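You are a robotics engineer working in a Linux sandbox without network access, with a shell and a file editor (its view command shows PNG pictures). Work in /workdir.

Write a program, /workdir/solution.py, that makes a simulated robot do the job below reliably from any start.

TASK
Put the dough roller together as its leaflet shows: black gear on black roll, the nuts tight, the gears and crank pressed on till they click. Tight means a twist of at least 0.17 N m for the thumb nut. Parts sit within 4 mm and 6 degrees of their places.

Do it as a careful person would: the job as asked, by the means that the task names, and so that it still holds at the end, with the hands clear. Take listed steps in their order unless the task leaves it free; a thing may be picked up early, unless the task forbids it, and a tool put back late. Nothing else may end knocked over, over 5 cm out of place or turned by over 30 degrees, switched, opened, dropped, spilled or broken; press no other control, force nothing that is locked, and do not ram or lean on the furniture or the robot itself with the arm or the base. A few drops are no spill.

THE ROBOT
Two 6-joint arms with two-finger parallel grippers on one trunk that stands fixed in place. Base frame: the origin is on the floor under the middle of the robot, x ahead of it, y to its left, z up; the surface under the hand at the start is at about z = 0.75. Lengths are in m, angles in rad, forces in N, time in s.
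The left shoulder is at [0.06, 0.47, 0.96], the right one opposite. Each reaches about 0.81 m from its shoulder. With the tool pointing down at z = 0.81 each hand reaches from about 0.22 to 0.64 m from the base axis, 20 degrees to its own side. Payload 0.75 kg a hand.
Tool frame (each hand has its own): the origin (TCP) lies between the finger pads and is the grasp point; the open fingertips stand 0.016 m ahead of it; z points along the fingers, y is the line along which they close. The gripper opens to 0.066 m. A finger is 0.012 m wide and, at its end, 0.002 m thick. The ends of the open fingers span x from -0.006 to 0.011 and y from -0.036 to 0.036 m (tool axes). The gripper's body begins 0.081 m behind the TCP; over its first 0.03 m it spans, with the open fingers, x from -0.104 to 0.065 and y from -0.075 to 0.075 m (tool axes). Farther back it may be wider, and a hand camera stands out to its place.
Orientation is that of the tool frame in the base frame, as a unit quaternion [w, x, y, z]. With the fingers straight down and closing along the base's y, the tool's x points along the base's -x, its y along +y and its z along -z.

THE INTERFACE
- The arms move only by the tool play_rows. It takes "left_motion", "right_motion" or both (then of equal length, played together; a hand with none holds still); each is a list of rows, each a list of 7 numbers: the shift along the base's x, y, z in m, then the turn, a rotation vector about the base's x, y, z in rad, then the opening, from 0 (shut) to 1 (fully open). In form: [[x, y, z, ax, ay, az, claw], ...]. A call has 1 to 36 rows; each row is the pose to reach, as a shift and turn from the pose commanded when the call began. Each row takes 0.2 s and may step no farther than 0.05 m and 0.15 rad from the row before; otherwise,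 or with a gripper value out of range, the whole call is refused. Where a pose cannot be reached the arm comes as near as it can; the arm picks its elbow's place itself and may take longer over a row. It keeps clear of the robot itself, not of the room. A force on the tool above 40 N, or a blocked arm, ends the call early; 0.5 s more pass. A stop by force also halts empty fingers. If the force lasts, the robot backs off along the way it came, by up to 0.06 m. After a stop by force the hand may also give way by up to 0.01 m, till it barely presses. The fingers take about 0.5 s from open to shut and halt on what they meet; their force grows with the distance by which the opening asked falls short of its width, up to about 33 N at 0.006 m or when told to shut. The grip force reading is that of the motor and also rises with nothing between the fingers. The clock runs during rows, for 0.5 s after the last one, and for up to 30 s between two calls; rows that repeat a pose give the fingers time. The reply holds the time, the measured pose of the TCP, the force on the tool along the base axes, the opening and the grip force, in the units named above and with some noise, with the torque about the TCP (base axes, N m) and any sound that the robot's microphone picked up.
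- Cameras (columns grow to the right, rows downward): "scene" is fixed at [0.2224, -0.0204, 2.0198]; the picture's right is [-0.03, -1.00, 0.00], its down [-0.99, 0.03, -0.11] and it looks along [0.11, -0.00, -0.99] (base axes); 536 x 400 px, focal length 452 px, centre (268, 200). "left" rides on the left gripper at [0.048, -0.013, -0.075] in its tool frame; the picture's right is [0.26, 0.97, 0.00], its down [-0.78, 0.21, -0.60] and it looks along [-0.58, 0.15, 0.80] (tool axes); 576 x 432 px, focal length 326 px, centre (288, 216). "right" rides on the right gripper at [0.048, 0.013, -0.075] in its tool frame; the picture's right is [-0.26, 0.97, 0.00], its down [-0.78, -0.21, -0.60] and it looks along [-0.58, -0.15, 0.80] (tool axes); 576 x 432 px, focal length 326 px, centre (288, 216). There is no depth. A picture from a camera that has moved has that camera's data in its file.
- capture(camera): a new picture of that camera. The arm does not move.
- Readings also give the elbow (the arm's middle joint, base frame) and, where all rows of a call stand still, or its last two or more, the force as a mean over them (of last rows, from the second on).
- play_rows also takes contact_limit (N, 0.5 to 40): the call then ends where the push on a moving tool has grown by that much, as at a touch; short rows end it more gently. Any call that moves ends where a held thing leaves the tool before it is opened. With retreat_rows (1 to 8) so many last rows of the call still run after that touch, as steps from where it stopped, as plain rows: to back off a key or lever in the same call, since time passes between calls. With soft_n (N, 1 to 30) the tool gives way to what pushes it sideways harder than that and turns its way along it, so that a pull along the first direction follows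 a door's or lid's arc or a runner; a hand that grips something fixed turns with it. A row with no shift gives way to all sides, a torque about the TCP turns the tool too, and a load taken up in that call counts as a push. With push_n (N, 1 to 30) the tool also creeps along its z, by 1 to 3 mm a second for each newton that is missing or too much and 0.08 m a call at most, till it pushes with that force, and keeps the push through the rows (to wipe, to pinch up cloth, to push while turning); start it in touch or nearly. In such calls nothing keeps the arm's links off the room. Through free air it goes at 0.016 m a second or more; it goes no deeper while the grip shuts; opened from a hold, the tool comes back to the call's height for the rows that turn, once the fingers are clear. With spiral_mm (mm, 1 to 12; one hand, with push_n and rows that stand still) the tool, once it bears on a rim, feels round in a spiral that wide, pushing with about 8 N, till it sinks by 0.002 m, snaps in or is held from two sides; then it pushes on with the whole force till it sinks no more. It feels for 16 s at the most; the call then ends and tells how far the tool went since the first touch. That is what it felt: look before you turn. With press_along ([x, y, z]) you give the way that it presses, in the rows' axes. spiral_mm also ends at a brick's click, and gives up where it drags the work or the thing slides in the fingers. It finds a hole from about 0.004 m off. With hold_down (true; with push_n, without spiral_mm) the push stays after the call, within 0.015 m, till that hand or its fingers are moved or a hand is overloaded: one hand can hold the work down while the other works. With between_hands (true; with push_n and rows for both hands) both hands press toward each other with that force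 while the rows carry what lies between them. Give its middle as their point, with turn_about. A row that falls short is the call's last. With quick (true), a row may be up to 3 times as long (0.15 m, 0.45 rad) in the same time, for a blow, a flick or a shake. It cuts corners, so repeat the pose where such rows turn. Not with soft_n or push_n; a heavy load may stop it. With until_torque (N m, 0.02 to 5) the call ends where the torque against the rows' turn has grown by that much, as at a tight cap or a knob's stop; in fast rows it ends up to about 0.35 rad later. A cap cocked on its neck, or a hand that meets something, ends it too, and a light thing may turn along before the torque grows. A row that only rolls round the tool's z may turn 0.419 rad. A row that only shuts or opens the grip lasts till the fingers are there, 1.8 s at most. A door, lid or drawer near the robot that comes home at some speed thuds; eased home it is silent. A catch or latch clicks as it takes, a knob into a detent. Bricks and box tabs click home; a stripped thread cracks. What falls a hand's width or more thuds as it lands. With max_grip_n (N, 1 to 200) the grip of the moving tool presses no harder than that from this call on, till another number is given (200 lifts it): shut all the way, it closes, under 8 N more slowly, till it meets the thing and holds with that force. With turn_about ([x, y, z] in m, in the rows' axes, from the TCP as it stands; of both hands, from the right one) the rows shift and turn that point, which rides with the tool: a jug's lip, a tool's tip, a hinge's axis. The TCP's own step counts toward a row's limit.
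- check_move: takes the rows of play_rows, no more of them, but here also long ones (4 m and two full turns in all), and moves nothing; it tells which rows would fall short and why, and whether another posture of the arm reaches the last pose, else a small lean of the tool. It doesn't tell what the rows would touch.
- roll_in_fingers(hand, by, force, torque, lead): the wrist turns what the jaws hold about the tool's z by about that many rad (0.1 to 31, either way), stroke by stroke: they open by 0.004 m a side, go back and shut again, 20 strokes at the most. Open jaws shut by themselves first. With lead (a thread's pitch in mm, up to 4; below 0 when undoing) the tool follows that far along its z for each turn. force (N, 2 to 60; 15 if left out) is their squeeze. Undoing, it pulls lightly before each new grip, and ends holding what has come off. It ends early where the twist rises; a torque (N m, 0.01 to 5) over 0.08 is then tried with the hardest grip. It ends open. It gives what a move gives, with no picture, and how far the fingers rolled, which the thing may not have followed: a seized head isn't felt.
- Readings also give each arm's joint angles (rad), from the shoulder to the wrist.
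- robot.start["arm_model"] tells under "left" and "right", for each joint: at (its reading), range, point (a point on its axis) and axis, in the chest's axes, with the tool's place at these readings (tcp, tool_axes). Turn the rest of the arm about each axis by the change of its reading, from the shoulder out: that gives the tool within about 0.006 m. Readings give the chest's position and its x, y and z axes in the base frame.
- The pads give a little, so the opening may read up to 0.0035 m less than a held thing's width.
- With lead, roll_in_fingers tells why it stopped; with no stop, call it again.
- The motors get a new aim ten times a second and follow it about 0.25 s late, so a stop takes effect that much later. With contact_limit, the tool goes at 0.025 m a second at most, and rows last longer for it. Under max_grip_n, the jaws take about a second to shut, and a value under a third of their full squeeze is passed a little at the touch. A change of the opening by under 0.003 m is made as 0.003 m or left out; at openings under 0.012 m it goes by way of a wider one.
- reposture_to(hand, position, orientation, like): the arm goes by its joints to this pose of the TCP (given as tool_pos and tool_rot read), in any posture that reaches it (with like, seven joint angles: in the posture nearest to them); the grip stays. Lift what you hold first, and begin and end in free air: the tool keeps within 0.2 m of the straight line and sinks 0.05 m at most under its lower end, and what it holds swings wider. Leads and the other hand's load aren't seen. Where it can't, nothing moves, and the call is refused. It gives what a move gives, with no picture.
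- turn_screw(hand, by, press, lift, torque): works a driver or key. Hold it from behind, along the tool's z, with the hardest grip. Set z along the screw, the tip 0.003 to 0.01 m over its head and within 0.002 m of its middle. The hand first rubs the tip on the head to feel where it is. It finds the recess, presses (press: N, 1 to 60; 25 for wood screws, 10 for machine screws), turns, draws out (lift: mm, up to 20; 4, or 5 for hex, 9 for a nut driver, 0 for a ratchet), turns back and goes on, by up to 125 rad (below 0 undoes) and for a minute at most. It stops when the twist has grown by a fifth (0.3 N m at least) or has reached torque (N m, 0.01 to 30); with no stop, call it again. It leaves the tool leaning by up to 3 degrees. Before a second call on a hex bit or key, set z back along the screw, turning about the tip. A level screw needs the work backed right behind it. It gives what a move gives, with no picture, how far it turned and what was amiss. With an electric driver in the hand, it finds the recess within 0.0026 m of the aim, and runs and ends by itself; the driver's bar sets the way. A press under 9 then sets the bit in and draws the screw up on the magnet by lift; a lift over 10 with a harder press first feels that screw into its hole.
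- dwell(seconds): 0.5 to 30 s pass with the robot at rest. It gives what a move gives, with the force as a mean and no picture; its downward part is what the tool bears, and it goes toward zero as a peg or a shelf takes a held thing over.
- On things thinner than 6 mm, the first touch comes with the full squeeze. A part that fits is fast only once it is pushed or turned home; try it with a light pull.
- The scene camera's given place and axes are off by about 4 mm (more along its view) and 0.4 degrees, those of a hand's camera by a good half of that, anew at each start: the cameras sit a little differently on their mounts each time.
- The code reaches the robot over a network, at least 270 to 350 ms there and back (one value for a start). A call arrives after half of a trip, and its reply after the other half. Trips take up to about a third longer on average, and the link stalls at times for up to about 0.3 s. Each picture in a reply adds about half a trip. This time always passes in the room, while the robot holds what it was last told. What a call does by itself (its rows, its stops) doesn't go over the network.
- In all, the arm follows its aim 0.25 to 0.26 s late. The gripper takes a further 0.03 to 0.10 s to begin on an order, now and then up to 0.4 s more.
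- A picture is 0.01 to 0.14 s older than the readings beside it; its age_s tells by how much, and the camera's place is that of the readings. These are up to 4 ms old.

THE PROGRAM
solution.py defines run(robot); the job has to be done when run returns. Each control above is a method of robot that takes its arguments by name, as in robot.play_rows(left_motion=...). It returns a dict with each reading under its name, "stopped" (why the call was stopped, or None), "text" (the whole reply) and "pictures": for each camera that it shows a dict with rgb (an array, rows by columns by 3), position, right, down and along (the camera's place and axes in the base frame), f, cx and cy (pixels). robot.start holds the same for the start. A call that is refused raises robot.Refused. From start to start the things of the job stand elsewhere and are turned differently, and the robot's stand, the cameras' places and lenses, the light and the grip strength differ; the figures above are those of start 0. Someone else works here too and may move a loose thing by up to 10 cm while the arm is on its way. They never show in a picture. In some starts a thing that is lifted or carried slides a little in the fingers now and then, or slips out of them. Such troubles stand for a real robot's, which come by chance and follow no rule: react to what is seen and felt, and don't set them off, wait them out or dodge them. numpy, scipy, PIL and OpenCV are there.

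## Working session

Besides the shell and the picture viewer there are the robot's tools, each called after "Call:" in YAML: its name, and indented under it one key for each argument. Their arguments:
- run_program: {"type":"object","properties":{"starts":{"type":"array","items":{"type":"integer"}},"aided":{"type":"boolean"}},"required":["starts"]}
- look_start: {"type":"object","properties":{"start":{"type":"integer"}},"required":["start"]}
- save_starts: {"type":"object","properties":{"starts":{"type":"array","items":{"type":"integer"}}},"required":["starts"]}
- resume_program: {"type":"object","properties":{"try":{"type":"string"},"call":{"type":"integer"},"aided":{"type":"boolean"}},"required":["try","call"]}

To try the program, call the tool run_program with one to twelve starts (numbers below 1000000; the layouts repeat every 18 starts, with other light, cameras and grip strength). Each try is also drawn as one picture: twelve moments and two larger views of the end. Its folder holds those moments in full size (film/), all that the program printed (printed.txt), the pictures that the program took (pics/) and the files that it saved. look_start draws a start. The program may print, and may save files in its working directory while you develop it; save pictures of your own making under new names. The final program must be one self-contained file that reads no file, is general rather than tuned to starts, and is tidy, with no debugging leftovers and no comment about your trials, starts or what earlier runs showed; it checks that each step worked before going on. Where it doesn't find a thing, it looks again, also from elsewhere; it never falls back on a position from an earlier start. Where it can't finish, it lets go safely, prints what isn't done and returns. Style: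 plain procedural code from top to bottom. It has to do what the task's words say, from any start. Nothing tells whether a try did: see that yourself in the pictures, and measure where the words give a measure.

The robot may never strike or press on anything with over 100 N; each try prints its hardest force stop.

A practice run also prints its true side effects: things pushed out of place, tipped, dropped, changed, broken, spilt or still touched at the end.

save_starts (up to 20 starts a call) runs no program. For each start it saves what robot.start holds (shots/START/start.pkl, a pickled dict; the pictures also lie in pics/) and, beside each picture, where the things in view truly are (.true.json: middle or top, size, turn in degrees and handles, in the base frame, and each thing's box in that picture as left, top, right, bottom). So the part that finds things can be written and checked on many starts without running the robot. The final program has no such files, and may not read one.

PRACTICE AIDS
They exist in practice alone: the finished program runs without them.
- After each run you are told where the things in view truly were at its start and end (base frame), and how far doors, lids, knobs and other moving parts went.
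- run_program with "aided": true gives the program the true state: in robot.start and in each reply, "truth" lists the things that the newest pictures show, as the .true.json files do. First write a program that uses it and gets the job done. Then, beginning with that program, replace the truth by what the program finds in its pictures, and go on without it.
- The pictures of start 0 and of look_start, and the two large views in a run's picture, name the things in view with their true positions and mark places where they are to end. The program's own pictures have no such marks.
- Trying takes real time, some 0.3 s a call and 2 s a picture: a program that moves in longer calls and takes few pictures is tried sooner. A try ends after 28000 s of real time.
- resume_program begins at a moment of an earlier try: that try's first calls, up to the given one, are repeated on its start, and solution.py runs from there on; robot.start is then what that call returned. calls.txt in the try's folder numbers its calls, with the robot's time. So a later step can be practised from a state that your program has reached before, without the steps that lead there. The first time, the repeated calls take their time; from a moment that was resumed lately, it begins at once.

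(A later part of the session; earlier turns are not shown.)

```bash
cd /workdir && cat src/50_finding.py src/55_clearance.py
```

```text
# ---------------------------------------------------------------- finding things on the table

SURE = 0.55
CELL = 0.003
MAP = np.stack(np.meshgrid(np.arange(0.2, 1.0, CELL), np.arange(-0.8, 0.65, CELL), [0.765], indexing='ij'), -1)[:, :, 0].astype(np.float32)


def things_named(*names):
    return [thing for thing in THINGS if thing['shape']['name'] in names]


def all_but(thing):
    return [other for other in THINGS if other is not thing]


def middle_of(thing):
    return apply(thing['T'], thing['shape']['middle'])


def lying_at(point, yaw):
    return poses(np.r_[point[:2], TABLE_Z], turns(2, yaw))


def floor_under(points):
    """The height of the table, a board or the frame's base under each point."""
    height = np.full(np.shape(points)[:-1], TABLE_Z)
    for thing in things_named('rack board', 'gear board', 'frame'):
        corner = thing['shape']['solids'][0].max((0, 1))
        height[np.all(np.abs(apply(inv(thing['T']), points)[..., :2]) < corner[:2], -1)] = TABLE_Z + corner[2]
    return height


def upright_turn(up):
    """The turn that brings this direction of a shape upward."""
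    axis = np.cross(up, EZ)
    return turn(unit(axis + 1e-9 * EX) * np.arctan2(norm(axis), up @ EZ))


def resting_turns(shape):
    """All the ways in which a loose thing may be turned."""
    ups = []
    for rest in shape['rests']:
        for tilt in np.radians((0,) + shape['tilts']):
            for a in np.linspace(0, 2 * np.pi, 1 if tilt == 0 else 8, endpoint=False):
                up = upright_turn(rest).T @ (np.sin(tilt) * np.cos(a), np.sin(tilt) * np.sin(a), np.cos(tilt))
                axis = shape['round_about']
                gaps = [norm(up - u) if axis is None else abs(np.arccos(up @ axis * 0.9999) - np.arccos(u @ axis * 0.9999)) for u in ups]
                gaps += [norm(up * (-1, -1, 1) - u) for u in ups if shape['twofold']]
                if min(gaps, default=1) > 0.7 * np.radians(shape['tilts'][0]):
                    ups.append(up)
    yaws = turns(2, np.radians(np.arange(0, 360, shape['yaw_step'])))
    return np.concatenate([yaws @ upright_turn(up) for up in ups])


def resting_poses(shape, turned, eye, spot, floor):
    """The shape turned in these ways, resting on the floor, with its middle on the line from the eye to the spot."""
    heights = floor - ((shape['corners'] - shape['middle']) @ turned[:, 2].T).min(0)
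    middles = eye + (spot - eye) * ((heights - eye[2]) / (spot[2] - eye[2]))[:, None]
    return poses(middles - turned @ shape['middle'], turned)


def settled(shape, T):
    """The pose put right by what is known of lying things: they touch what they lie on, and mostly lie flat."""
    rest = shape['rests'][np.argmax(shape['rests'] @ T[2, :3])]
    if shape['round_about'] is not None and abs(T[2, :3] @ shape['round_about']) < 0.7:
        rest = unit(T[2, :3] * (1 - shape['round_about']))
    points = np.vstack([shape['corners'], shape['edge']])
    if rest @ T[2, :3] > np.cos(0.09) and np.ptp(floor_under(apply(T, points))) == 0:
        T = nudged(T, np.r_[0, 0, 0, np.cross(T[:3, :3] @ rest, EZ)], apply(T, shape['middle']))
    points = apply(T, points)
    height = (points[:, 2] - floor_under(points)).min()
    return shifted(T, -height * EZ) if -0.005 < height < 0.003 else T


def unexplained(view, colour, known):
    """Where the picture shows this colour (for steel: sharp edges) outside the things already known."""
    image, free = view['image'], view['free'].copy()
    if colour in ('steel', 'white'):
        slope = np.hypot(cv2.Sobel(image, cv2.CV_32F, 1, 0), cv2.Sobel(image, cv2.CV_32F, 0, 1)).mean(2) / 8
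        share = cv2.dilate(edge_strength(slope / 2), np.ones((3, 3))) * cv2.dilate(colour_share(view, image, 'steel'), np.ones((3, 3)))
    else:
        share = colour_share(view, image, colour)
    for thing in known:
        for k, solid in enumerate(thing['shape']['solids']):
            corners = apply(thing['T'], solid)
            if thing['shape']['tint'] != 'wood':
                paint_over(view, free, corners.reshape(-1, 3), 3)
            elif colour in ('steel', 'white'):
                for side in range(4):
                    paint_over(view, free, (corners if k else corners[:, [side - 1, side]]).reshape(-1, 3), 3)
    return share, free


def clues(views, shape, count, known, margin=0.006):
    """The spots on the table that look most like this kind of thing."""
    total, weight = 0, 0.02
    for view in views:
        share, free = unexplained(view, shape['tint'], known)
        uv, depth = project(view, MAP)
        rays = view['T'][:3, 3] - MAP
        sharpness = (pixels(free, uv) > 200) * (depth > 0.02) * np.minimum(MM * view['f'] / norm(rays), 1) * unit(rays)[..., 2] ** 4
        total, weight = total + sharpness * pixels(share, uv), weight + sharpness
    evidence = (total / weight * on_table(MAP, margin)).astype(np.float32)
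    evidence = cv2.GaussianBlur(evidence, (0, 0), min(0.45 * shape['radius'], 0.05) / CELL)
    spots = []
    for _ in range(count):
        peak = np.unravel_index(evidence.argmax(), evidence.shape)
        if evidence[peak] > 0.04:
            spots.append(MAP[peak].astype(float))
            evidence[norm(MAP - MAP[peak]) < 0.9 * shape['radius'] + 0.005] = 0
    return spots


def on_table(points, margin):
    x, y = points[..., 0] - TABLE['near'], points[..., 1] - TABLE['right']
    return (x > margin) & (x < TABLE['depth'] - margin) & (y > margin) & (y < TABLE['length'] - margin)


def best_views(views, spot, radius, count):
    """The views that show a spot best, each from another side than the ones before it."""
    around = spot + radius * np.c_[circle(0.8, sides=8), np.full(8, 0.2)]
    rays = [view['T'][:3, 3] - spot for view in views]
    merits = np.array([unblocked(view, around, things_named('frame', 'leaflet', 'cover')).mean() ** 2 * view['f'] / norm(ray) * unit(ray)[2]
                       for view, ray in zip(views, rays)])
    chosen = []
    while len(chosen) < count and merits.max() > 20:
        k = merits.argmax()
        chosen.append(views[k])
        merits *= np.clip(norm(unit(rays) - unit(rays[k])) / 0.4, 0.3, 1)
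        merits[k] = 0
    return chosen


def judge(views, shape, found, others):
    """Adds to a fit how well edges and colour bear it out."""
    shares = found['counts'] / max(found['counts'].sum(), 1)
    inside, beside = shares @ [colour_fit(view, shape, seen, others) for view, seen in zip(views, found['seen'])]
    colour = 0.4 + 0.6 * inside - 0.1 * beside if shape['tint'] == 'steel' else inside - 0.5 * beside
    found['quality'] = (shares @ found['edges']) * (0.5 + 0.5 * colour) * min(1, found['counts'].sum() / 30)
    return found


def rack_places(name):
    """Where on the boards this kind of thing is kept."""
    places = {'drive roll': [('rack board', (-26.3, -125.6, 29), 0)], 'idler roll': [('rack board', (-26.3, -63.6, 29), 0)],
              'white gear': [('gear board', (69, -5, 25), 0)], 'black gear': [('gear board', (129, -5, 25), 0)]}
    slots = [('rack board', (0, y, 8), yaw) for y in (35.2, 120.2) for yaw in (0, np.pi)] * (name in ('guard', 'chute'))
    return [things_named(board)[0]['T'] @ pose(np.array(place) * MM, turn(yaw * EZ)) for board, place, yaw in places.get(name, slots)]


def examine(views, shape, spot, reach, others, guesses=()):
    """The pose near a spot in which this kind of thing fits the views best. Likely poses may be given to be tried as well."""
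    views = best_views(views, spot, shape['radius'], 4)
    if not views:
        return dict(quality=0)
    if 'turned' not in shape:
        shape['turned'] = resting_turns(shape)
    floor = floor_under(spot[None])[0]
    guesses = list(guesses) + [T for T in rack_places(shape['name']) if norm((apply(T, shape['middle']) - spot)[:2]) < 0.05]
    for view, count in zip(views, (4, 3)):
        eye = view['T'][:3, 3]
        for _, T in scan(view, shape, resting_poses(shape, shape['turned'], eye, spot, floor), reach, count):
            guesses.append(resting_poses(shape, T[None, :3, :3], eye, apply(T, shape['middle']), floor)[0])

    def refined(T, views, reaches):
        found = judge(views, shape, fit(views, shape, T, belief([0.01] * 3 + [0.25] * 3), reaches, others, 1.5), others)
        corners = apply(found['T'], shape['corners'])
        height = (corners[:, 2] - floor_under(corners)).min()
        found['quality'] *= np.interp(height, (-0.012, -0.005, 0.012, 0.04), (0.6, 1, 1, 0.7))
        return found
    fits = sorted([refined(T, views[:3], (9, 6, 4, 3)) for T in guesses], key=lambda found: -found['quality'])
    return dict(max([refined(found['T'], views, (5, 4, 3, 2)) for found in fits[:2]], key=lambda found: found['quality']), views=views)


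def find(views, name, wanted=1, others=THINGS):
    """The best places for so many things of a kind."""
    shape, fits = KINDS[name], []
    racked = [apply(T, shape['middle']) for T in rack_places(name)[::2]]
    spots = clues(views, shape, wanted + 3, others)
    for spot in racked + spots if len(racked) == 1 else spots[:1] + racked + spots[1:]:
        if sum(found['quality'] > SURE for found in fits) >= wanted:
            break
        reach = 0.008 + 0.4 * shape['radius']
        found = examine(views, shape, spot, reach, others)
        if 0.25 < found['quality'] < SURE:
            found = max(found, examine(views, shape, apply(found['T'], shape['middle']), reach, others), key=lambda f: f['quality'])
        twins = [f for f in fits if found['quality'] > 0 and norm(apply(f['T'], shape['middle']) - apply(found['T'], shape['middle'])) < 0.015]
        if found['quality'] > max([f['quality'] for f in twins], default=0):
            fits = [f for f in fits if all(f is not twin for twin in twins)] + [found]
    return sorted(fits, key=lambda found: -found['quality'])[:wanted]


def find_table(views):
    """The table's near edge and its right end, where the wall is: the lines across which the pictures change most."""
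    def line_score(points, across):
        total, count = 0, 1
        for view in views:
            a, b = (pixels(view['image'], project(view, points + s * across)[0]).astype(np.float32) for s in (-1, 1))
            seen = in_sight(view, points - across) & in_sight(view, points + across) & (norm(points - view['T'][:3, 3]) < (0.7 if view['arm'] else 3))
            total, count = total + np.sum(seen * edge_strength(norm(a - b) / 5), 1), count + seen.sum(1)
        return total / (count + 20)
    xs, ys = np.arange(0.2, 0.42, MM), np.arange(-0.8, -0.55, MM)
    near = line_score(np.stack(np.broadcast_arrays(xs[:, None], np.linspace(-0.58, 0.4, 100), TABLE_Z), -1), 0.002 * EX)
    TABLE['near'] = xs[cv2.blur(near, (1, 3)).argmax()]
    ends = np.stack(np.broadcast_arrays(TABLE['near'] + np.linspace(0.02, 0.7, 70), ys[:, None], TABLE_Z), -1)
    right = line_score(ends, 0.002 * EY) + line_score(ends + TABLE['length'] * EY, 0.002 * EY)
    TABLE['right'] = ys[cv2.blur(right, (1, 3)).argmax()]


def find_landmark(scene, name, spot, reach, yaws):
    """Finds a big thing that stands flat on the table, near a spot of the scene picture."""
    shape = KINDS[name]
    guesses = lying_at(spot, np.radians(np.arange(-90 - yaws, -89 + yaws, shape['yaw_step'])))
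    fits = []
    for _, T in scan(scene, shape, guesses, reach, 3):
        T = resting_poses(shape, T[None, :3, :3], scene['T'][:3, 3], apply(T, shape['middle']), TABLE_Z)[0]
        T = lying_at(T[:3, 3], np.arctan2(T[1, 0], T[0, 0]))
        fits.append(judge([scene], shape, fit([scene], shape, T, belief(LYING_FLAT), (7, 5, 3, 2), doubt=3), ()))
    found = max(fits, key=lambda f: f['quality'])
    THINGS.append(dict(shape=shape, T=found['T'], state='fixed', quality=found['quality']))
    return THINGS[-1]


# ---------------------------------------------------------------- keeping clear of things

TIP = 0.0166
OPEN = 0.066
# A finger's section at some places along the tool's z: z, x from, x to, y from, y to (y counted from half the opening).
FINGER = np.array([(-81, -21, 21, 3, 24), (-58.1, -21, 21, 3, 24), (-58, -32, 28, 6, 30), (-45, -32, 28, 6, 30),
                   (-30, -20.9, 16.9, 5.4, 24.3), (16.6, -1.7, 8.1, 0, 1.64)]) * MM
BODY = np.array([[(-42, -75, -110), (25, 75, -81)], [(25, -36, -110), (66, 36, -72)], [(-104, -35, -152), (40, 35, -98)],
                 [(-34, -34, -215), (34, 34, -110)]]) * MM


def hand_points(width):
    """Points on the fingers (the first 48) and on the gripper's body, in tool axes."""
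    fingers = [(x, s * (y + width / 2), row[0]) for row in FINGER[::-1] for s in (1, -1) for x in row[1:3] for y in row[3:]]
    shares = np.indices((3, 3, 2)).reshape(3, -1).T / (2, 2, 1)
    return np.vstack([fingers] + [low + shares * (high - low) for low, high in BODY])


def hand_gap(points, width):
    """About how far each point (tool axes) lies from the gripper. The body counts as a little bigger than it is."""
    x, y, z = points[..., 0], np.abs(points[..., 1]) - width / 2, points[..., 2]
    x0, x1, y0, y1 = (np.interp(z, FINGER[:, 0], FINGER[:, k]) for k in range(1, 5))
    gap = np.maximum.reduce([0.93 * (x0 - x), 0.97 * (x - x1), y0 - y, 0.9 * (y - y1), z - TIP, FINGER[0, 0] - z])
    for low, high in BODY:
        gap = np.minimum(gap, np.maximum(low - points, points - high).max(-1) - 0.003)
    return gap


def room_gap(points):
    """How far points lie from the table, the boards, the wall, the leaflet and the robot's own platform."""
    gap = np.minimum.reduce([points[..., 2] - floor_under(points), points[..., 1] - TABLE['right'] - 0.002,
                             np.maximum(points[..., 0] - 0.19, points[..., 2] - 0.845)])
    for thing in things_named('leaflet'):
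        gap = np.minimum(gap, depth_outside(thing['shape'], apply(inv(thing['T']), points).reshape(-1, 3)).reshape(gap.shape) - 0.012)
    return gap


def cloud_of(shape):
    """Points about 3 mm apart on a shape, without the flat top of a board."""
    if 'cloud' not in shape:
        points = np.vstack([shape['edge'], shape['skin']])
        points = points[points[:, 2] > {'rack board': 8.1 * MM, 'gear board': 8.1 * MM, 'frame': 11.6 * MM}.get(shape['name'], -1)]
        shape['cloud'] = points[np.unique(np.floor(points / 0.003), axis=0, return_index=True)[1]]
    return shape['cloud']


def obstacles(*ignored):
    """Points on all things that stand or lie on the table."""
    return np.vstack([np.zeros((1, 3))] + [apply(thing['T'], cloud_of(thing['shape'])) for thing in THINGS if thing['state'] != 'held'
                                           and thing['shape']['name'] != 'leaflet' and all(thing is not other for other in ignored)])


def other_arm(arm):
    return ARMS['left' if arm['hand'] == 'right' else 'right']


def nearby(cloud, points, margin):
    return cloud[np.all((cloud > points.min(0) - margin) & (cloud < points.max(0) + margin), 1)]


def hand_room(tools, width, cloud, enough=0.03):
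    """The least gap between the gripper and the things round it, at each tool pose. The fingertips may come closest."""
    placed = hand_points(width) @ np.swapaxes(tools[:, :3, :3], 1, 2) + tools[:, None, :3, 3]
    gaps = (room_gap(placed) + np.r_[[0.003] * 8, [0] * 40, [-0.004] * 72]).min(1)
    for k in range(len(tools) if len(cloud) else 0):
        gaps[k] = min(gaps[k], hand_gap(apply(inv(tools[k]), nearby(cloud, placed[k], enough)), width).min(initial=enough))
    return gaps


def arm_room(arm, qs, alone=False):
    """The least gap between the arm's links and the room or the robot itself, at each posture."""
    balls, radii = arm_balls(arm, qs + joint_error(arm, qs))
    gaps = (room_gap(balls[:, 3:14]) - radii[3:14]).min(1)
    own = np.maximum(norm(balls[:, 13:, :2] - arm['shoulder'][:2]) - 0.11, balls[:, 13:, 2] - 1.02) - radii[13:]
    gaps = np.minimum(gaps, own.min(1))
    if not alone:
        other = other_arm(arm)
        theirs = arm_balls(other, other['q'] + joint_error(other, other['q']))[0]
        gaps = np.minimum(gaps, (norm(balls[:, :, None] - theirs) - radii - radii[:, None]).min((1, 2)))
    return gaps


def clearance(arm, qs, width, cloud):
    """The least gap at each posture between the arm, with what it holds, and all else. A load has to stay over the table."""
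    qs = np.reshape(qs, (-1, 6))
    tools = tool_pose(arm, qs)
    gaps = np.minimum(hand_room(tools, width, cloud), arm_room(arm, qs))
    if arm['held']:
        shape = arm['held']['shape']
        for k, T in enumerate(tools @ arm['held']['in hand']):
            corners = apply(T, shape['corners'])
            gaps[k] = min(gaps[k], room_gap(corners).min(), apply(T, shape['middle'])[0] - TABLE['near'] + 0.01,
                          depth_outside(shape, apply(inv(T), nearby(cloud, corners, 0.03)[::3])).min(initial=0.03))
    return gaps


def joint_line(a, b, step=0.06):
    return a + np.linspace(0, 1, int(np.abs((b - a) * (1, 1, 1, 0.6, 0.6, 0.4)).max() / step) + 2)[:, None] * (b - a)


def route(arm, goal, width):
    """Corners of a way through free air, by joints, from where the arm is to the goal; None if there is none."""
    cloud, start = obstacles(), arm['q']
    ends = clearance(arm, [start, goal], width, cloud) - 0.002

    def is_free(a, b):
        qs = joint_line(a, b)
        needed = np.minimum(0.022, np.min(ends + 0.04 * norm((qs[:, None] - [start, goal])[..., :5]), 1))
        return all(np.all(clearance(arm, qs[k::4], width, cloud) > needed[k::4]) for k in (2, 0, 1, 3) if k < len(qs))
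    if is_free(start, goal):
        return [goal]
    rng = np.random.default_rng(0)
    raised = np.array([0, -1, 0.3, 0, 0.3, 0])
    for amount in (0.15, 0.3, 0.5):
        for corners in ([(start + goal) / 2 + amount * raised], [start + amount * raised, goal + amount * raised]):
            corners = list(np.clip(corners, LOW + 0.15, HIGH - 0.08)) + [goal]
            if all(is_free(a, b) for a, b in zip([start] + corners, corners)):
                return corners
    trees = [[start]], [[goal]]
    for attempt in range(150):
        mine, theirs = trees[attempt % 2], trees[1 - attempt % 2]
        branch = mine[rng.integers(len(mine))]
        corner = np.clip(branch[-1] + rng.uniform(0, 0.4) * raised + rng.normal(0, rng.uniform(0.05, 0.5), 6), LOW + 0.15, HIGH - 0.08)
        if is_free(branch[-1], corner):
            mine.append(branch + [corner])
            for other in sorted(theirs, key=lambda b: norm(b[-1] - corner))[:2]:
                if is_free(corner, other[-1]):
                    way = mine[-1] + other[::-1]
                    return (way[::-1] if attempt % 2 else way)[1:]
    return None
```

```bash
cd /workdir && cat src/60_moving.py src/65_survey.py
```

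```text
# ---------------------------------------------------------------- moving the arms
# The joints sag under load and stick within a band of friction. Each move aims past its goal by both, and ends with the
# aim back in the middle of the band, so that the arm stays put. What is still missing is learnt as it goes.

SAG = np.array([0, 3.5, 2.2, 12.6, 3.9, 3.4]) * 1e-3
BAND = np.array([2.6, 11, 4, 2.3, 2.6, 2.2]) * 1e-3
BAND_PER_LOAD = np.array([0, 1.23, 0.72, 0.6, 1.5, 0]) * 1e-3
LINK = {}


class Setback(Exception):
    """Something did not go as planned; the step is to be tried again."""


def call(control, **arguments):
    reply = getattr(LINK['robot'], control)(**arguments)
    take_readings(reply)
    return reply


def look(camera):
    return make_view(camera, LINK['robot'].capture(camera=camera)['pictures'][camera])


def tool_of(arm):
    return tool_pose(arm, arm['q'])


def resting_aim(arm, q):
    return q - SAG * gravity_load(arm, q) + arm['trim'].mean(0)


def reposture(arm, aim):
    """Sends the arm by its joints, which also makes its commanded pose known."""
    T = chain(arm, aim)[0]
    x, y, z, w = Rotation.from_matrix(T[:3, :3]).as_quat().tolist()
    arm['aim'] = None
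    try:
        reply = call('reposture_to', hand=arm['hand'], position=T[:3, 3].tolist(), orientation=[w, x, y, z], like=np.insert(aim, 2, 0).tolist())
    except LINK['robot'].Refused as refusal:
        raise Setback(f'posture refused: {refusal}')
    if reply['stopped']:
        raise Setback(f"stopped: {reply['stopped']}")
    arm['aim'] = aim


def play(aims, **options):
    """Plays lists of joint aims, one list of equal length for each hand that is to move."""
    for hand in aims:
        if ARMS[hand]['aim'] is None:
            reposture(ARMS[hand], resting_aim(ARMS[hand], ARMS[hand]['q']))
    hands = list(aims)
    both = np.stack([np.vstack([ARMS[hand]['aim'], aims[hand]]) for hand in hands], 1)
    flanges = np.stack([chain(ARMS[hand], both[:, k])[0] for k, hand in enumerate(hands)], 1)
    rows = []
    for k in range(1, len(both)):
        steps = np.array([difference(a, b) for a, b in zip(flanges[k], flanges[k - 1])])
        pieces = int(max(norm(steps[:, :3]).max() / 0.045, norm(steps[:, 3:]).max() / 0.14)) + 1
        rows += list(np.linspace(both[k - 1], both[k], pieces + 1)[1:])
    for first in range(0, len(rows), 36):
        motions = {}
        for k, hand in enumerate(hands):
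            arm, part = ARMS[hand], np.array(rows[first:first + 36])[:, k]
            origin = chain(arm, arm['aim'])[0]
            motions[hand + '_motion'] = [difference(T, origin).tolist() + [arm['claw']] for T in chain(arm, part)[0]]
            arm['aim'] = part[-1]
        reply = call('play_rows', **motions, **options)
        if reply['stopped'] or 'short' in reply['text']:
            for hand in hands:
                ARMS[hand]['aim'] = None
            break
    return reply


def aims_along(arm, qs, hold=2, rest=True):
    """The aims that take the joints through these angles, and the way that each joint goes last."""
    qs = np.reshape(qs, (-1, 6))
    steps = np.diff(np.vstack([arm['q'], qs]), axis=0)
    ways = np.clip(steps * np.sqrt(len(qs)) / 0.0008, -1, 1)
    band = BAND + BAND_PER_LOAD * np.abs(gravity_load(arm, qs)) + (arm['trim'][1] - arm['trim'][0]) / 2
    aims = resting_aim(arm, qs) + 0.9 * ways * band
    return np.vstack([aims] + [aims[-1]] * hold + [resting_aim(arm, qs[-1])] * rest), ways[-1]


def follow(arm, qs, learning=0.0, hold=2, **options):
    """Moves through some postures, one a row."""
    aims, ways = aims_along(arm, qs, hold)
    reply = play({arm['hand']: aims}, **options)
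    if reply['stopped']:
        raise Setback(f"stopped: {reply['stopped']}")
    missing = np.clip(np.reshape(qs, (-1, 6))[-1] - arm['q'], -0.008, 0.008)
    arm['trim'] = np.clip(arm['trim'] + learning * missing * np.array([np.clip(-ways, 0, 1), np.clip(ways, 0, 1)]) ** 2, -0.02, 0.02)
    return reply


def nearest_posture(arm, tool, like):
    options = postures(arm, tool)[0]
    distances = np.nan_to_num(np.abs(options - like).max(1), nan=9)
    if distances.min() > 0.9:
        raise Setback('out of reach')
    return options[distances.argmin()]


def straight(arm, tool, step, start=None):
    """Postures along the straight way to a tool pose."""
    q = arm['q'] if start is None else start
    origin = tool_pose(arm, q)
    change, qs = difference(tool, origin), []
    count = int(max(norm(change[:3]), 0.15 * norm(change[3:])) / step) + 1
    for share in np.arange(1, count + 1) / count:
        q = nearest_posture(arm, nudged(origin, change * share), q)
        qs.append(q)
    return np.array(qs)


def miss(arm, tool):
    gap = difference(tool, tool_of(arm))
    return max(norm(gap[:3]), 0.08 * norm(gap[3:]))


def glide(arm, tool, step=0.012, within=None):
    """Moves the tool straight through free air and, if asked, corrects till it is within so much of the pose."""
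    follow(arm, straight(arm, tool, step), 0.3)
    for _ in range(4):
        if within is None or miss(arm, tool) < within:
            break
        follow(arm, straight(arm, tool, step), 0.5)


def line_up(arm, tool, point, way, size, within=0.4 * MM):
    """Corrects the tool's pose so that a point riding on it lies true across the way. The light joints, which step more
    finely than the shoulder and the elbow, do it alone where they can."""
    along = np.outer(way, way)
    weights = np.block([[np.eye(3) - 0.8 * along, 0 * along], [0 * along, size * (0.35 * np.eye(3) + 0.65 * along)]])
    for attempt in range(8):
        now = tool_of(arm)
        gap = weights @ lever(now[:3, 3], point) @ difference(tool, now)
        if norm(gap) < within * (1 + 0.1 * attempt):
            break
        for joints in ([0, 3, 4, 5], range(6)):
            J, step = (weights @ jacobian(arm, arm['q'], point))[:, joints], np.zeros(6)
            step[joints] = np.linalg.solve(J.T @ J + 1e-4 * np.eye(len(joints)), J.T @ gap)
            if norm(gap - J @ step[joints]) < 0.8 * within:
                break
        follow(arm, arm['q'] + step, 0.4)
    note('  line_up', attempt, round(norm(gap) * 1000, 2))  #dev


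def travel(arm, goal):
    """Takes the arm through free air to a posture."""
    corners = route(arm, goal, max(arm['width'], arm['claw'] * OPEN))
    if corners is None:
        raise Setback('no free way')
    arm['trim'] *= 0.7
    qs = np.vstack([joint_line(a, b, 0.02)[1:] for a, b in zip([arm['q']] + corners, corners)])
    tools = chain(arm, np.vstack([arm['q'], qs]))[0]
    lengths = np.maximum.reduce([norm(np.diff(tools[:, :3, 3], axis=0)) / 0.036, np.abs(np.diff(np.vstack([arm['q'], qs]), axis=0)).max(1) / 0.14,
                                 np.linalg.norm(np.diff(tools[:, :3, :3], axis=0), axis=(1, 2)) / 0.18])
    progress = np.cumsum(lengths / np.clip(np.minimum(np.cumsum(lengths), np.cumsum(lengths[::-1])[::-1]) / 2 + 0.3, 0, 1))
    qs = qs[np.unique(np.r_[np.searchsorted(progress, np.arange(1, progress[-1])), len(qs) - 1])]
    stretched = np.abs(qs[:, 4]) < 0.2
    for part in np.split(np.arange(len(qs)), np.flatnonzero(np.diff(stretched)) + 1):
        if stretched[part[0]]:
            reposture(arm, resting_aim(arm, qs[min(part[-1] + 1, len(qs) - 1)]))
        else:
            follow(arm, qs[part], hold=1)


def set_fingers(arm, width, rows=1):
    arm['claw'] = float(np.clip(width / OPEN, 0, 1))
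    return play({arm['hand']: [resting_aim(arm, arm['q']) if arm['aim'] is None else arm['aim']] * rows})


def parking_posture(arm):
    return postures(arm, pose((0.24, -0.44 * arm['side'], 1.1), np.diag([-1.0, 1, -1])))[0, 0]


def park(arm):
    if np.abs(arm['q'] - parking_posture(arm)).max() > 0.2:
        travel(arm, parking_posture(arm))


# ---------------------------------------------------------------- looking round

RNG = np.random.default_rng(1)
SPOT_IN_PICTURE = unit([0, -0.25, 1])


def viewpoints(arm, targets, distances, steepness, margin, tries=600, lowest=0):
    """Random postures in which the hand's camera looks at one of the targets from free air."""
    azimuth, elevation = RNG.uniform(0, 2 * np.pi, tries), np.radians(RNG.uniform(*steepness, tries))
    R = turns(2, azimuth) @ turns(1, np.pi / 2 + elevation) @ turns(2, RNG.uniform(0, 2 * np.pi, tries))
    eyes = np.reshape(targets, (-1, 3))[RNG.integers(np.size(targets) // 3, size=tries)] - R[:, :, 2] * RNG.uniform(*distances, (tries, 1))
    tools = poses(eyes, R @ upright_turn(SPOT_IN_PICTURE)) @ inv(arm['mount'])
    qs = postures(arm, tools[(tools[:, 2, :] @ np.c_[hand_points(OPEN), np.ones(120)].T).min(1) > lowest]).reshape(-1, 6)
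    qs = qs[(np.abs(qs[:, 4]) > 0.3) & (np.abs(qs[:, 3]) < 1.9) & (qs[:, 2] > 0.45)][:tries // 4]
    return qs[clearance(arm, qs, OPEN, obstacles()[::4]) > margin] if len(qs) else qs


def joint_distance(qs, q):
    return norm((qs - q) * (2, 2, 1.5, 1, 1.5, 0.6))


def visit(arm, qs):
    """Takes a picture from each posture that can be reached, the nearest first."""
    views, qs = [], list(qs)
    park(other_arm(arm))
    while qs:
        try:
            travel(arm, qs.pop(int(joint_distance(np.array(qs), arm['q']).argmin())))
            views.append(look(arm['hand']))
        except Setback:
            pass
    return views


def sharpness_over(view, cells):
    rays = view['T'][:3, 3] - cells
    return in_sight(view, cells) * np.minimum(0.36 / norm(rays), 1) ** 2 * unit(rays)[:, 2] ** 2


def sweep(arm, cells, wanted, count):
    """Pictures that between them show these cells of the table; wanted tells how much each cell still needs."""
    qs = viewpoints(arm, cells, (0.3, 0.42), (55, 90), 0.025, 1500, 0.93)
    if not len(qs):
        return []
    covers = np.array([sharpness_over(dict(arm['sample view'], T=T), cells) for T in tool_pose(arm, qs) @ arm['mount']])
    chosen = []
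    for _ in range(count):
        best = np.argmax(covers @ wanted)
        chosen.append(qs[best])
        wanted *= 1 - 0.75 * covers[best]
        covers[joint_distance(qs, qs[best]) < 0.6] = 0
    return visit(arm, chosen)


def table_cells():
    cells = MAP[::8, ::8].reshape(-1, 3).astype(float)
    return cells[on_table(cells, 0) & (cells[:, 0] < TABLE['near'] + 0.53) & (cells[:, 1] < TABLE['right'] + 1.13)]


def survey():
    """Finds the frame and what stands round it, calibrates both arms on them and returns pictures of the whole table."""
    for arm in ARMS.values():
        reposture(arm, resting_aim(arm, arm['q']) - (0, 0.15, 0, 0, 0, 0))
        reposture(arm, resting_aim(arm, parking_posture(arm)))
    scene = look('scene')
    TABLE.update(right=-0.75)
    frame = find_landmark(scene, 'frame', clues([scene], KINDS['frame'], 1, (), 0.07)[0], 0.06, 36)
    for name, offset, reach in (('rack board', (0, 0.29, 0), 0.11), ('gear board', (0, -0.35, 0), 0.11), ('leaflet', (0.29, -0.04, 0), 0.12)):
        find_landmark(scene, name, frame['T'][:3, 3] + offset, reach, 26)
    TABLE.update(right=-0.56)
    views = [scene]
    sightings = sightings_of(frame, views, fit(views, frame['shape'], frame['T'], belief(LYING_FLAT), (3, 2), doubt=3))
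    for arm in ARMS.values():
        qs = viewpoints(arm, middle_of(frame), (0.27, 0.36), (42, 90), 0.028, 2000, 0.96)
        chosen = [qs[joint_distance(qs, arm['q']).argmin()]]
        while len(chosen) < 6:
            chosen.append(qs[np.min([joint_distance(qs, q) for q in chosen], 0).argmax()])
        seen = visit(arm, chosen)
        find_mount(arm, seen)
        arm['sample view'] = dict(seen[0], image=None, joints=dict(seen[0]['joints']))
        sightings += [sighting for view in seen for sighting in sight_frame(frame, view)]
        views += seen
    calibrate(sightings, views)
    find_table(views)
    cells = table_cells()
    wanted = np.prod([1 - 0.5 * sharpness_over(view, cells) for view in views], 0)
    for arm, count in ((ARMS['right'], 7), (ARMS['left'], 4)):
        views += sweep(arm, cells, wanted, count)
    for reaches in ((8, 6, 4, 3, 2), (3, 2)):
        sightings = []
        for thing in things_named('frame', 'rack board', 'gear board'):
            sightings += sightings_of(thing, views, fit(views, thing['shape'], thing['T'], belief(LYING_FLAT), reaches, all_but(thing), 3))
        calibrate(sightings, views)
    find_table(views)
    return views, sightings


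PARTS = {'cover': 1, 'guard': 1, 'block': 2, 'bar': 2, 'drive roll': 1, 'idler roll': 1, 'white gear': 1, 'black gear': 1, 'crank': 1,
         'nut': 4, 'tray': 1, 'chute': 1}


def take_stock(views, least):
    """Adds the parts that the views show to the known things. Returns the names of those still missing."""
    for name, count in PARTS.items():
        missing = count - len(things_named(name))
        for found in find(views, name, missing) if missing else ():
            note('stock', name, round(found['quality'], 2), truth_error(KINDS[name], found['T']))  #dev
            if found['quality'] > least:
                THINGS.append(dict(shape=KINDS[name], T=settled(KINDS[name], found['T']), state='loose', views=[]))
    return [name for name, count in PARTS.items() if len(things_named(name)) < count]


def nearer_arm(spot):
    return min(ARMS.values(), key=lambda arm: norm(spot - arm['shoulder']))


def close_views(arm, points, count, others, taken=()):
    """Pictures of some points from near by, each from another side than the pictures already taken."""
    spot = points.mean(0)
    radius = norm(points - spot).max()
    arm['claw'] = 1.0
    qs = viewpoints(arm, spot, (0.11 + 0.8 * radius, 0.16 + 1.6 * radius), (32, 82), 0.016, 1600)
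    qs = qs[np.argsort(joint_distance(qs, arm['q']))[:50]]
    cameras = tool_pose(arm, qs) @ arm['mount']
    rays = cameras[:, :3, 3] - spot
    merits = np.array([unblocked(dict(arm['sample view'], T=T), points, others).mean() ** 2 for T in cameras]) / norm(rays)
    merits *= (0.5 + unit(rays)[:, 2]) / (1 + 0.15 * joint_distance(qs, arm['q']))
    sides, chosen = [unit(view['T'][:3, 3] - spot) for view in taken], []
    while len(chosen) < min(count, len(qs)):
        k = np.argmax(merits * np.prod([np.minimum(norm(unit(rays) - side) / 0.7, 1) for side in sides], 0))
        chosen.append(qs[k])
        sides.append(unit(rays[k]))
    return visit(arm, chosen)


def marks_of(thing):
    return apply(thing['T'], thing['shape']['edge'][evenly(np.arange(len(thing['shape']['edge'])), 24)])


def inspect(thing):
    """Looks closely at a loose part to learn how it lies. If it is no longer there, it is searched for."""
    shape, others = thing['shape'], all_but(thing)
    for attempt in range(4):
        arm, views = nearer_arm(middle_of(thing)), []
        for count in (2, 1):
            views += close_views(arm, marks_of(thing), count, others, views)
            found = examine(views, shape, middle_of(thing), 0.008 + 0.3 * shape['radius'], others, [thing['T']])
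            note('inspect', shape['name'], round(found['quality'], 2), found['quality'] and truth_error(shape, found['T']))  #dev
            found['quality'] and snap('inspect', found['views'], shape, found['seen'])  #dev
            if not 0.25 < found['quality'] < 0.6:
                break
        if found['quality'] > 0.45 - 0.03 * attempt:
            thing.update(T=settled(shape, found['T']), views=found['views'])
            return
        search(thing, 0.14 if attempt == 0 else 1.5)
    raise Setback(f"the {shape['name']} is not to be found")


def search(thing, radius):
    """Looks for a part within a radius of where it was."""
    cells = table_cells()
    cells = cells[norm(cells - middle_of(thing)) < radius]
    wanted, views = np.ones(len(cells)), []
    for arm in ARMS.values() if radius > 0.5 else [nearer_arm(middle_of(thing))]:
        arm['claw'] = 1.0
        views += sweep(arm, cells, wanted, 6 if radius > 0.5 else 4)
    for found in find(views, thing['shape']['name'], 1, all_but(thing)):
        note('search', thing['shape']['name'], round(found['quality'], 2), truth_error(thing['shape'], found['T']))  #dev
        if found['quality'] > 0.3:
            thing['T'] = settled(thing['shape'], found['T'])
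```

```bash
cd /workdir && cat src/70_grasps.py src/72_planning.py
```

```text
# ---------------------------------------------------------------- how the parts are held and where they go

def pinch(point, axis, width, bites=(7,), cost=0.0, slack=6, pad=2.5):
    """Two facing spots on a part, in mm. bites: how far the fingertips may reach past them; slack: the room beside each open finger."""
    return dict(point=np.array(point) * MM, axis=unit(axis), width=width * MM, bites=np.array(bites) * MM, cost=cost,
                opening=np.clip(width + 2 * slack, 13, 66) * MM, pad=pad * MM)


def across_x(degrees):
    return np.array([0, np.cos(np.radians(degrees)), np.sin(np.radians(degrees))])


ROLL_PINCHES = [pinch((x, 0, 0), EY, 30, (7, 4), abs(x) / 12, 4) for x in (3, -12, 18)]
GEAR_PINCHES = [pinch((20, 0, 0), EY, 18, (5, 3), 0, 4), pinch((6, 0, 0), EY, 33, (6,), 1.5, 4), pinch((12, 0, 0), EX, 24, (7,), 2)]
PINCHES = {
    'frame': [pinch((x, y, 82), EY, 24.8, (8,)) for x in (-70.1, 70.1) for y in (-42.6, 42.6)] + [pinch((x, 0, 58), EX, 15.8, (8,), 0.3) for x in (-70.1, 70.1)],
    'tray': [pinch((x, 61.3, 12), EY, 1.4, (7, 4), abs(x) / 30) for x in (0, -12, 12, -28, 28)] + [pinch((46.3, y, 12), EX, 1.4, (7, 4), abs(y) / 30) for y in (0, -30, 30)],
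    'block': [pinch((0, 0, 18), EX, 23, (9, 5)), pinch((0, 22, 9), EX, 23, (6,), 1.2), pinch((0, 0, 13), EZ, 26, (7,), 0.5), pinch((0, 25, 13), EZ, 26, (7,), 1.2)]
             + [pinch((x, 0, 22), EY, 59.2, (4, 2), 1.2) for x in (0, 2)] + [pinch((x, 0, 21), EY, 20.2, (3,), 1.8, 2) for x in (0, 7)],
    'drive roll': ROLL_PINCHES,
    'idler roll': ROLL_PINCHES,
    'bar': [pinch((0, 0, 15), EX, 12, (6, 3)), pinch((0, 0, 16), EY, 40, (5, 3), 0.5), pinch((3, 0, 18), EY, 40, (5, 3), 0.7), pinch((0, 0, 10), EZ, 20, (5,), 0.8), pinch((0, 32, 4), EX, 16, (3,), 1.5)],
    'nut': [pinch((0, 0, 11), EY, 24, (7, 4), 0, 5, 0), pinch((0, 0, 8.5), EZ, 17, (6,), 0.8)],
    'white gear': GEAR_PINCHES,
    'black gear': GEAR_PINCHES,
    'cover': [pinch((1, 0, 106), EY, 11.4, (8, 4)), pinch((1, 0, 106), EX, 20, (8, 4), 0.4)]
             + [pinch((-7, y, z), EY, 2.5, (6,), 1.5) for y in (-37.75, 37.75) for z in (4, 50)] + [pinch((0, y, 60), EX, 31.4, (8,), 1.5) for y in (-36, 36)]
             + [pinch((14, y, 55), EY, width, (6,), 1.2, 3) for y, width in ((-31.15, 15.7), (15.4, 47.2))],
    'crank': [pinch((15.5, 0, 0), across_x(a), 19.8, (6, 4), 0, 5) for a in range(0, 180, 15)]
             + [pinch((x, 0, -52), across_x(a), 19.2, (6,), 1.5, 5) for a in range(0, 180, 45) for x in (22, 42)] + [pinch((7.25, 0, -26), EX, 4.5, (4,), 1.5)],
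    'guard': [pinch((x, 12, 54), EY, 27.9, (9,), abs(x) / 40) for x in (0, -30, 30)] + [pinch((x, 0, 36), EY, 3.8, (8,), 1) for x in (-42, 42)]
             + [pinch((x, 15, 54), EZ, 4, (5, 2), 0.5 + abs(x) / 60, 4) for x in (0, -44, 44)]
             + [pinch((x, y, z), across_x(a), width, (0, -1.2), 1 + abs(x) / 30, 3) for x in (0, -20, 20)
                for y, z, a, width in ((1.9, 28, 90, 56), (7.35, 27.65, 78, 58), (11.5, 27.4, 70, 60.8))],
    'chute': [pinch((x, y, 54.2 + 0.522 * (y + 25.2)), EX, 2.5, (4.5, 2.5), abs(y) / 40) for x in (-51.45, 51.45) for y in (-15, 3, 21)]
             + [pinch((x, 0, 12), EY, 3.6, (7,), 1 + abs(x) / 60) for x in (0, -45, 45)]
             + [pinch((0, y, 44.2 + 0.522 * (y + 25.2)), across_x(117.6), 2.7, (7,), 0.5) for y in (-17, 23)]}


def twins_of(shape):
    """The turns that leave a shape looking the same."""
    if shape['round_about'] is not None:
        return poses(np.zeros(3), turns(int(shape['round_about'].argmax()), np.radians(np.arange(0, 360, 15))))
    return poses(np.zeros(3), turns(2, np.radians([0, 180] if shape['twofold'] else [0])))


def grasps_of(shape):
    """All grasps in which the gripper fits round a shape; 'tools' holds the tool's pose in the shape's axes for each twin."""
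    if 'grasps' not in shape:
        shape['grasps'], points, known = [], np.vstack([shape['edge'], shape['skin'][::2]]), set()
        for spot in PINCHES[shape['name']]:
            x = EX if abs(spot['axis'][0]) < 0.9 else EY
            spins = np.c_[x, spot['axis'], np.cross(x, spot['axis'])] @ turns(1, np.radians(np.arange(0, 360, 15)))
            for R in np.vstack([spins, spins * (-1, -1, 1)]):
                for rank, bite in enumerate(spot['bites']):
                    tools = twins_of(shape) @ pose(spot['point'] - R @ (spot['pad'], 0, TIP - bite), R)
                    keys = {tuple(np.round(tool.ravel() * 2000 + 0.123)) for tool in tools}
                    if not keys & known:
                        known |= keys
                        held = apply(inv(tools[0]), points)
                        if hand_gap(held, spot['width']).min() > -0.0007 and hand_gap(np.vstack([held, held[::3] + 0.015 * EZ]), spot['opening']).min() > 0.0012:
                            shape['grasps'].append(dict(spot, tools=tools, cost=spot['cost'] + 0.3 * rank))
    return shape['grasps']


def seat(name, place, entry, way=-EZ):
    """A part's place in the frame's axes, the way it goes in and how far before its place it first meets something (mm)."""
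    return dict(name=name, T=pose(np.array(place) * MM), entry=entry * MM, way=way, thing=None)


STEPS = ([seat('tray', (0, 0, 11.5), 77)] + [seat('block', (x, 0, 66), 26) for x in (-70.1, 70.1)]
         + [seat('idler roll', (0, 15.5, 84), 20), seat('drive roll', (0, -15.5, 84), 20)] + [seat('bar', (x, 0, 92), 22) for x in (-70.1, 70.1)]
         + [seat('nut', (x, y, 100), 14) for x, y in ((70.1, 44.1), (-70.1, -44.1), (-70.1, 44.1), (70.1, -44.1))]
         + [seat('black gear', (87, 15.5, 84), 22.5, -EX), seat('white gear', (87, -15.5, 84), 50.5, -EX), seat('cover', (98, 0, 11.5), 90),
            seat('crank', (117, -15.5, 84), 20.5, -EX), seat('guard', (0, -46.1, 60.5), 27.5), seat('chute', (0, 46.1, 60.5), 27.5)])


def frame_pose():
    return things_named('frame')[0]['T']


# ---------------------------------------------------------------- planning who carries a part, and by way of where

HANDS = ('left', 'right')
STAND_OFF = 0.045
HOP_COST = 3.0
STANDS = {'drive roll': (), 'idler roll': (), 'white gear': (EX, -EX), 'black gear': (EX, -EX), 'block': (EZ, EX, EY), 'nut': (EZ, EX),
          'bar': (EZ, EX), 'cover': (EZ, EX, -EX), 'guard': KINDS['guard']['rests'][:2], 'chute': KINDS['chute']['rests'][:2]}


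def backed(tool, distance):
    return shifted(tool, -distance * tool[:3, 2])


def posture_cost(q):
    """Postures are poor with the elbow stretched, the wrist straight or a joint near its end."""
    ends = np.minimum(q - LOW, HIGH - q)[..., 3:].min(-1)
    cost = (8 * np.maximum(0.8 - q[..., 2], 0) ** 2 + 10 * np.maximum(0.6 - np.abs(q[..., 4]), 0) ** 2 + 20 * np.maximum(0.35 - ends, 0) ** 2
            + 100 * np.maximum(q[..., 1] - HIGH[1] + 0.12, 0) ** 2 + 0.3 * (np.abs(q[..., 3]) > 1.9))
    return np.where((q[..., 2] > 0.45) & (np.abs(q[..., 4]) > 0.22) & (ends > 0.1), cost, np.inf)


def lean_cost(tools, way):
    return 0.8 * (1 - tools[..., :3, 2] @ unit(way))


def stance(arm, tool, grasp, way, cloud):
    """The cost and posture of holding a part that comes or leaves along the way, with room for the open hand to come and go."""
    tools = np.array([tool, backed(tool, STAND_OFF / 3), backed(tool, STAND_OFF), shifted(tool, -way / 2), shifted(tool, -way)])
    gap = hand_room(tools[:1], grasp['opening'], cloud, 0.006)[0]
    if gap < 0.0008:
        return np.inf, None
    qs = postures(arm, tools)
    costs = np.where(np.abs(qs - qs[0]).max((0, 2)) < 0.8, posture_cost(qs[0]), np.inf)
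    costs[~((qs[..., 2] > 0.38) & (qs[..., 4] * np.sign(qs[0, :, 4]) > 0.15)).all(0)] = np.inf
    for k in np.argsort(costs):
        if costs[k] < np.inf and arm_room(arm, qs[:, k], True).min() > 0.008:
            gap = min(gap, hand_room(tools[1:3], grasp['opening'], cloud, 0.006).min(), hand_room(tools[[0, 3, 4]], grasp['width'], cloud, 0.006).min())
            if gap > 0.0008:
                return costs[k] + lean_cost(tool, way) + 0.08 * max(5 - gap / MM, 0) ** 2, qs[0, k]
    return np.inf, None


def site(places, way, grasps, extra=0.0):
    """Some poses of a part, with a first, hopeful cost for each hand, grasp and twin."""
    places, tools = np.reshape(places, (-1, 4, 4)), np.array([grasp['tools'] for grasp in grasps])
    costs = np.full((len(places), 2) + tools.shape[:2], np.inf, np.float32)
    corners = np.c_[hand_points(0.013)[[0, 1, 2, 3, 4, 5, 6, 7] + list(range(48, 84))], np.ones(44)]
    for k, T in enumerate(places):
        placed = T @ tools
        fits = (placed[..., 2, :] @ corners.T).min(-1) > TABLE_Z - 0.003
        for h, hand in enumerate(HANDS):
            near = fits & (norm(placed[..., :3, :] @ (0, 0, -0.2, 1) - ARMS[hand]['shoulder']) < 0.603)
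            if near.any():
                costs[k, h][near] = posture_cost(postures(ARMS[hand], placed[near])).min(1) + lean_cost(placed[near], way)
    extra = np.zeros(len(places)) + extra
    costs += extra[:, None, None, None]
    return dict(places=places, way=way, extra=extra, costs=costs, least=costs.min(3), known={})


def free_spots(radius, cloud, keep_out):
    """Flat, free spots for a thing of this size: some near each arm and some that both may reach. Also how tight each is."""
    cells = MAP[::3, ::3].reshape(-1, 3).astype(float)
    ring = cells[:, None] + np.c_[circle(radius + 0.004, sides=8), np.zeros(8)]
    floors = floor_under(ring)
    cells[:, 2] = floors[:, 0]
    freedom = np.minimum(cKDTree(np.vstack([cloud, keep_out])[:, :2]).query(cells[:, :2])[0] - radius, room_gap(cells + 0.1 * EZ) - radius)
    good = (np.ptp(floors, axis=1) == 0) & (cells[:, 2] < BOARD_Z + 0.001) & on_table(cells, radius + 0.012) & (freedom > 0.006)
    good &= room_gap(ring + 0.02 * EZ).min(1) > 0.004
    cells, tightness = cells[good], np.maximum(1 - freedom[good] / 0.05, 0)
    left, right = (norm(cells - ARMS[hand]['shoulder'] * (1, 1, 0) - cells * EZ) for hand in HANDS)
    chosen = []
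    for distance, count in ((np.abs(left - 0.45), 3), (np.abs(right - 0.45), 3), (np.maximum(left, right), 4), (left + right + np.maximum(left - 0.57, 0) * 3, 2),
                            (left + right + np.maximum(right - 0.57, 0) * 3, 2)):
        merits = -distance - 0.08 * tightness ** 2
        for _ in range(count if len(cells) else 0):
            for k in chosen:
                merits[norm(cells - cells[k]) < 0.05] = -np.inf
            chosen += [merits.argmax()] * int(merits.max() > -np.inf)
    return cells[chosen], tightness[chosen]


def staging(shape, grasps, cloud, keep_out=np.zeros((0, 3))):
    """Poses in which a part may be put down for a while."""
    places, extra = [], []
    for up in STANDS.get(shape['name'], shape['rests']):
        corners = (shape['corners'] - shape['middle']) @ upright_turn(up).T
        turning = shape['round_about'] is None or abs(up @ shape['round_about']) < 0.9
        yaws = turns(2, np.radians(np.arange(0, 180 if shape['twofold'] and up[2] > 0.9 else 360, 30 if turning else 360)))
        for spot, tightness in zip(*free_spots(norm(corners[:, :2]).max(), cloud, keep_out)):
            for R in yaws @ upright_turn(up):
                places.append(pose(spot - corners[:, 2].min() * EZ - R @ shape['middle'], R))
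                extra.append(0.3 * tightness)
    return site(places, -0.04 * EZ, grasps, np.array(extra))


def settle(where, k, h, g, grasps, cloud):
    """Checks the best twin of a hopeful entry in full. Returns the cost, the tool's pose and the posture once it has stood the check."""
    twin = where['costs'][k, h, g].argmin()
    if (k, h, g, twin) in where['known']:
        return where['known'][k, h, g, twin]
    tool = where['places'][k] @ grasps[g]['tools'][twin]
    cost, q = stance(ARMS[HANDS[h]], tool, grasps[g], where['way'], nearby(cloud, tool[None, :3, 3], 0.27))
    where['known'][k, h, g, twin] = dict(tool=tool, q=q, T=tool @ inv(grasps[g]['tools'][0]), arm=ARMS[HANDS[h]], grasp=grasps[g], site=where)
    where['costs'][k, h, g, twin] = cost + where['extra'][k]
    where['least'][k, h, g] = where['costs'][k, h, g].min()
    return None


def cheapest_way(start, between, goal, grasps, cloud):
    """The cheapest chain of holds from the start to the goal, through up to three places between. Returns its cost and its holds."""
    own = np.array([grasp['cost'] for grasp in grasps], np.float32)
    for _ in range(3000):
        onward, resting = [goal['least'].min(0, initial=np.inf) + own], []
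        for _ in range(3 if between and len(between['places']) else 0):
            resting.append((between['least'] + onward[-1]).min((1, 2)))
            onward.append((between['least'] + resting[-1][:, None, None]).min(0) + own + HOP_COST)
        totals = start['least'][0] + np.array(onward)
        hops, h, g = np.unravel_index(totals.argmin(), totals.shape)
        if totals.min() == np.inf:
            break
        entries = [(start, 0, h, g)]
        for level in range(hops - 1, -1, -1):
            k = (between['least'][:, h, g] + resting[level]).argmin()
            entries.append((between, k, h, g))
            h, g = np.unravel_index((between['least'][k] + onward[level]).argmin(), onward[level].shape)
            entries.append((between, k, h, g))
        entries.append((goal, goal['least'][:, h, g].argmin(), h, g))
        holds = [settle(*entry, grasps, cloud) for entry in entries]
        if all(holds):
            return totals.min(), holds
    return np.inf, None


def seat_site(step, grasps):
    """The seat as a goal. The crank may go on turned about its shaft; a nut needs the tool along its stud."""
    T, way = frame_pose() @ step['T'], frame_pose()[:3, :3] @ step['way']
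    if step['name'] == 'crank':
        angles = np.radians(np.arange(-120, 121, 15))
        return site(T @ poses(np.zeros(3), turns(0, angles)), way * (step['entry'] + 0.015), grasps, 0.5 * np.abs(angles))
    if step['name'] == 'nut':
        goal = site(shifted(T, -way * step['entry']), way * 0.015, grasps)
        askew = np.array([grasp['tools'][0][2, 2] > -0.99 for grasp in grasps])
        goal['costs'][:, :, askew] = goal['least'][:, :, askew] = np.inf
        return goal
    return site(T, way * (step['entry'] + 0.015), grasps)


def plan(thing, step, ignored=()):
    """The first carry toward a step's seat: (the hold at the start, the hold at the end, whether that is the seat)."""
    grasps, cloud = grasps_of(thing['shape']), obstacles(thing, *ignored)
    start, goal = site(thing['T'], way_out(thing), grasps), seat_site(step, grasps)
    cost, holds = cheapest_way(start, None, goal, grasps, cloud)
    if cost > HOP_COST + 1.5:
        holds = cheapest_way(start, staging(thing['shape'], grasps, cloud), goal, grasps, cloud)[1] or holds
    return holds and (holds[0], holds[1], len(holds) == 2)


def way_out(thing):
    """The way along which a part came to where it is: back along it the part comes free."""
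    return thing.get('way', -0.045 * EZ)
```

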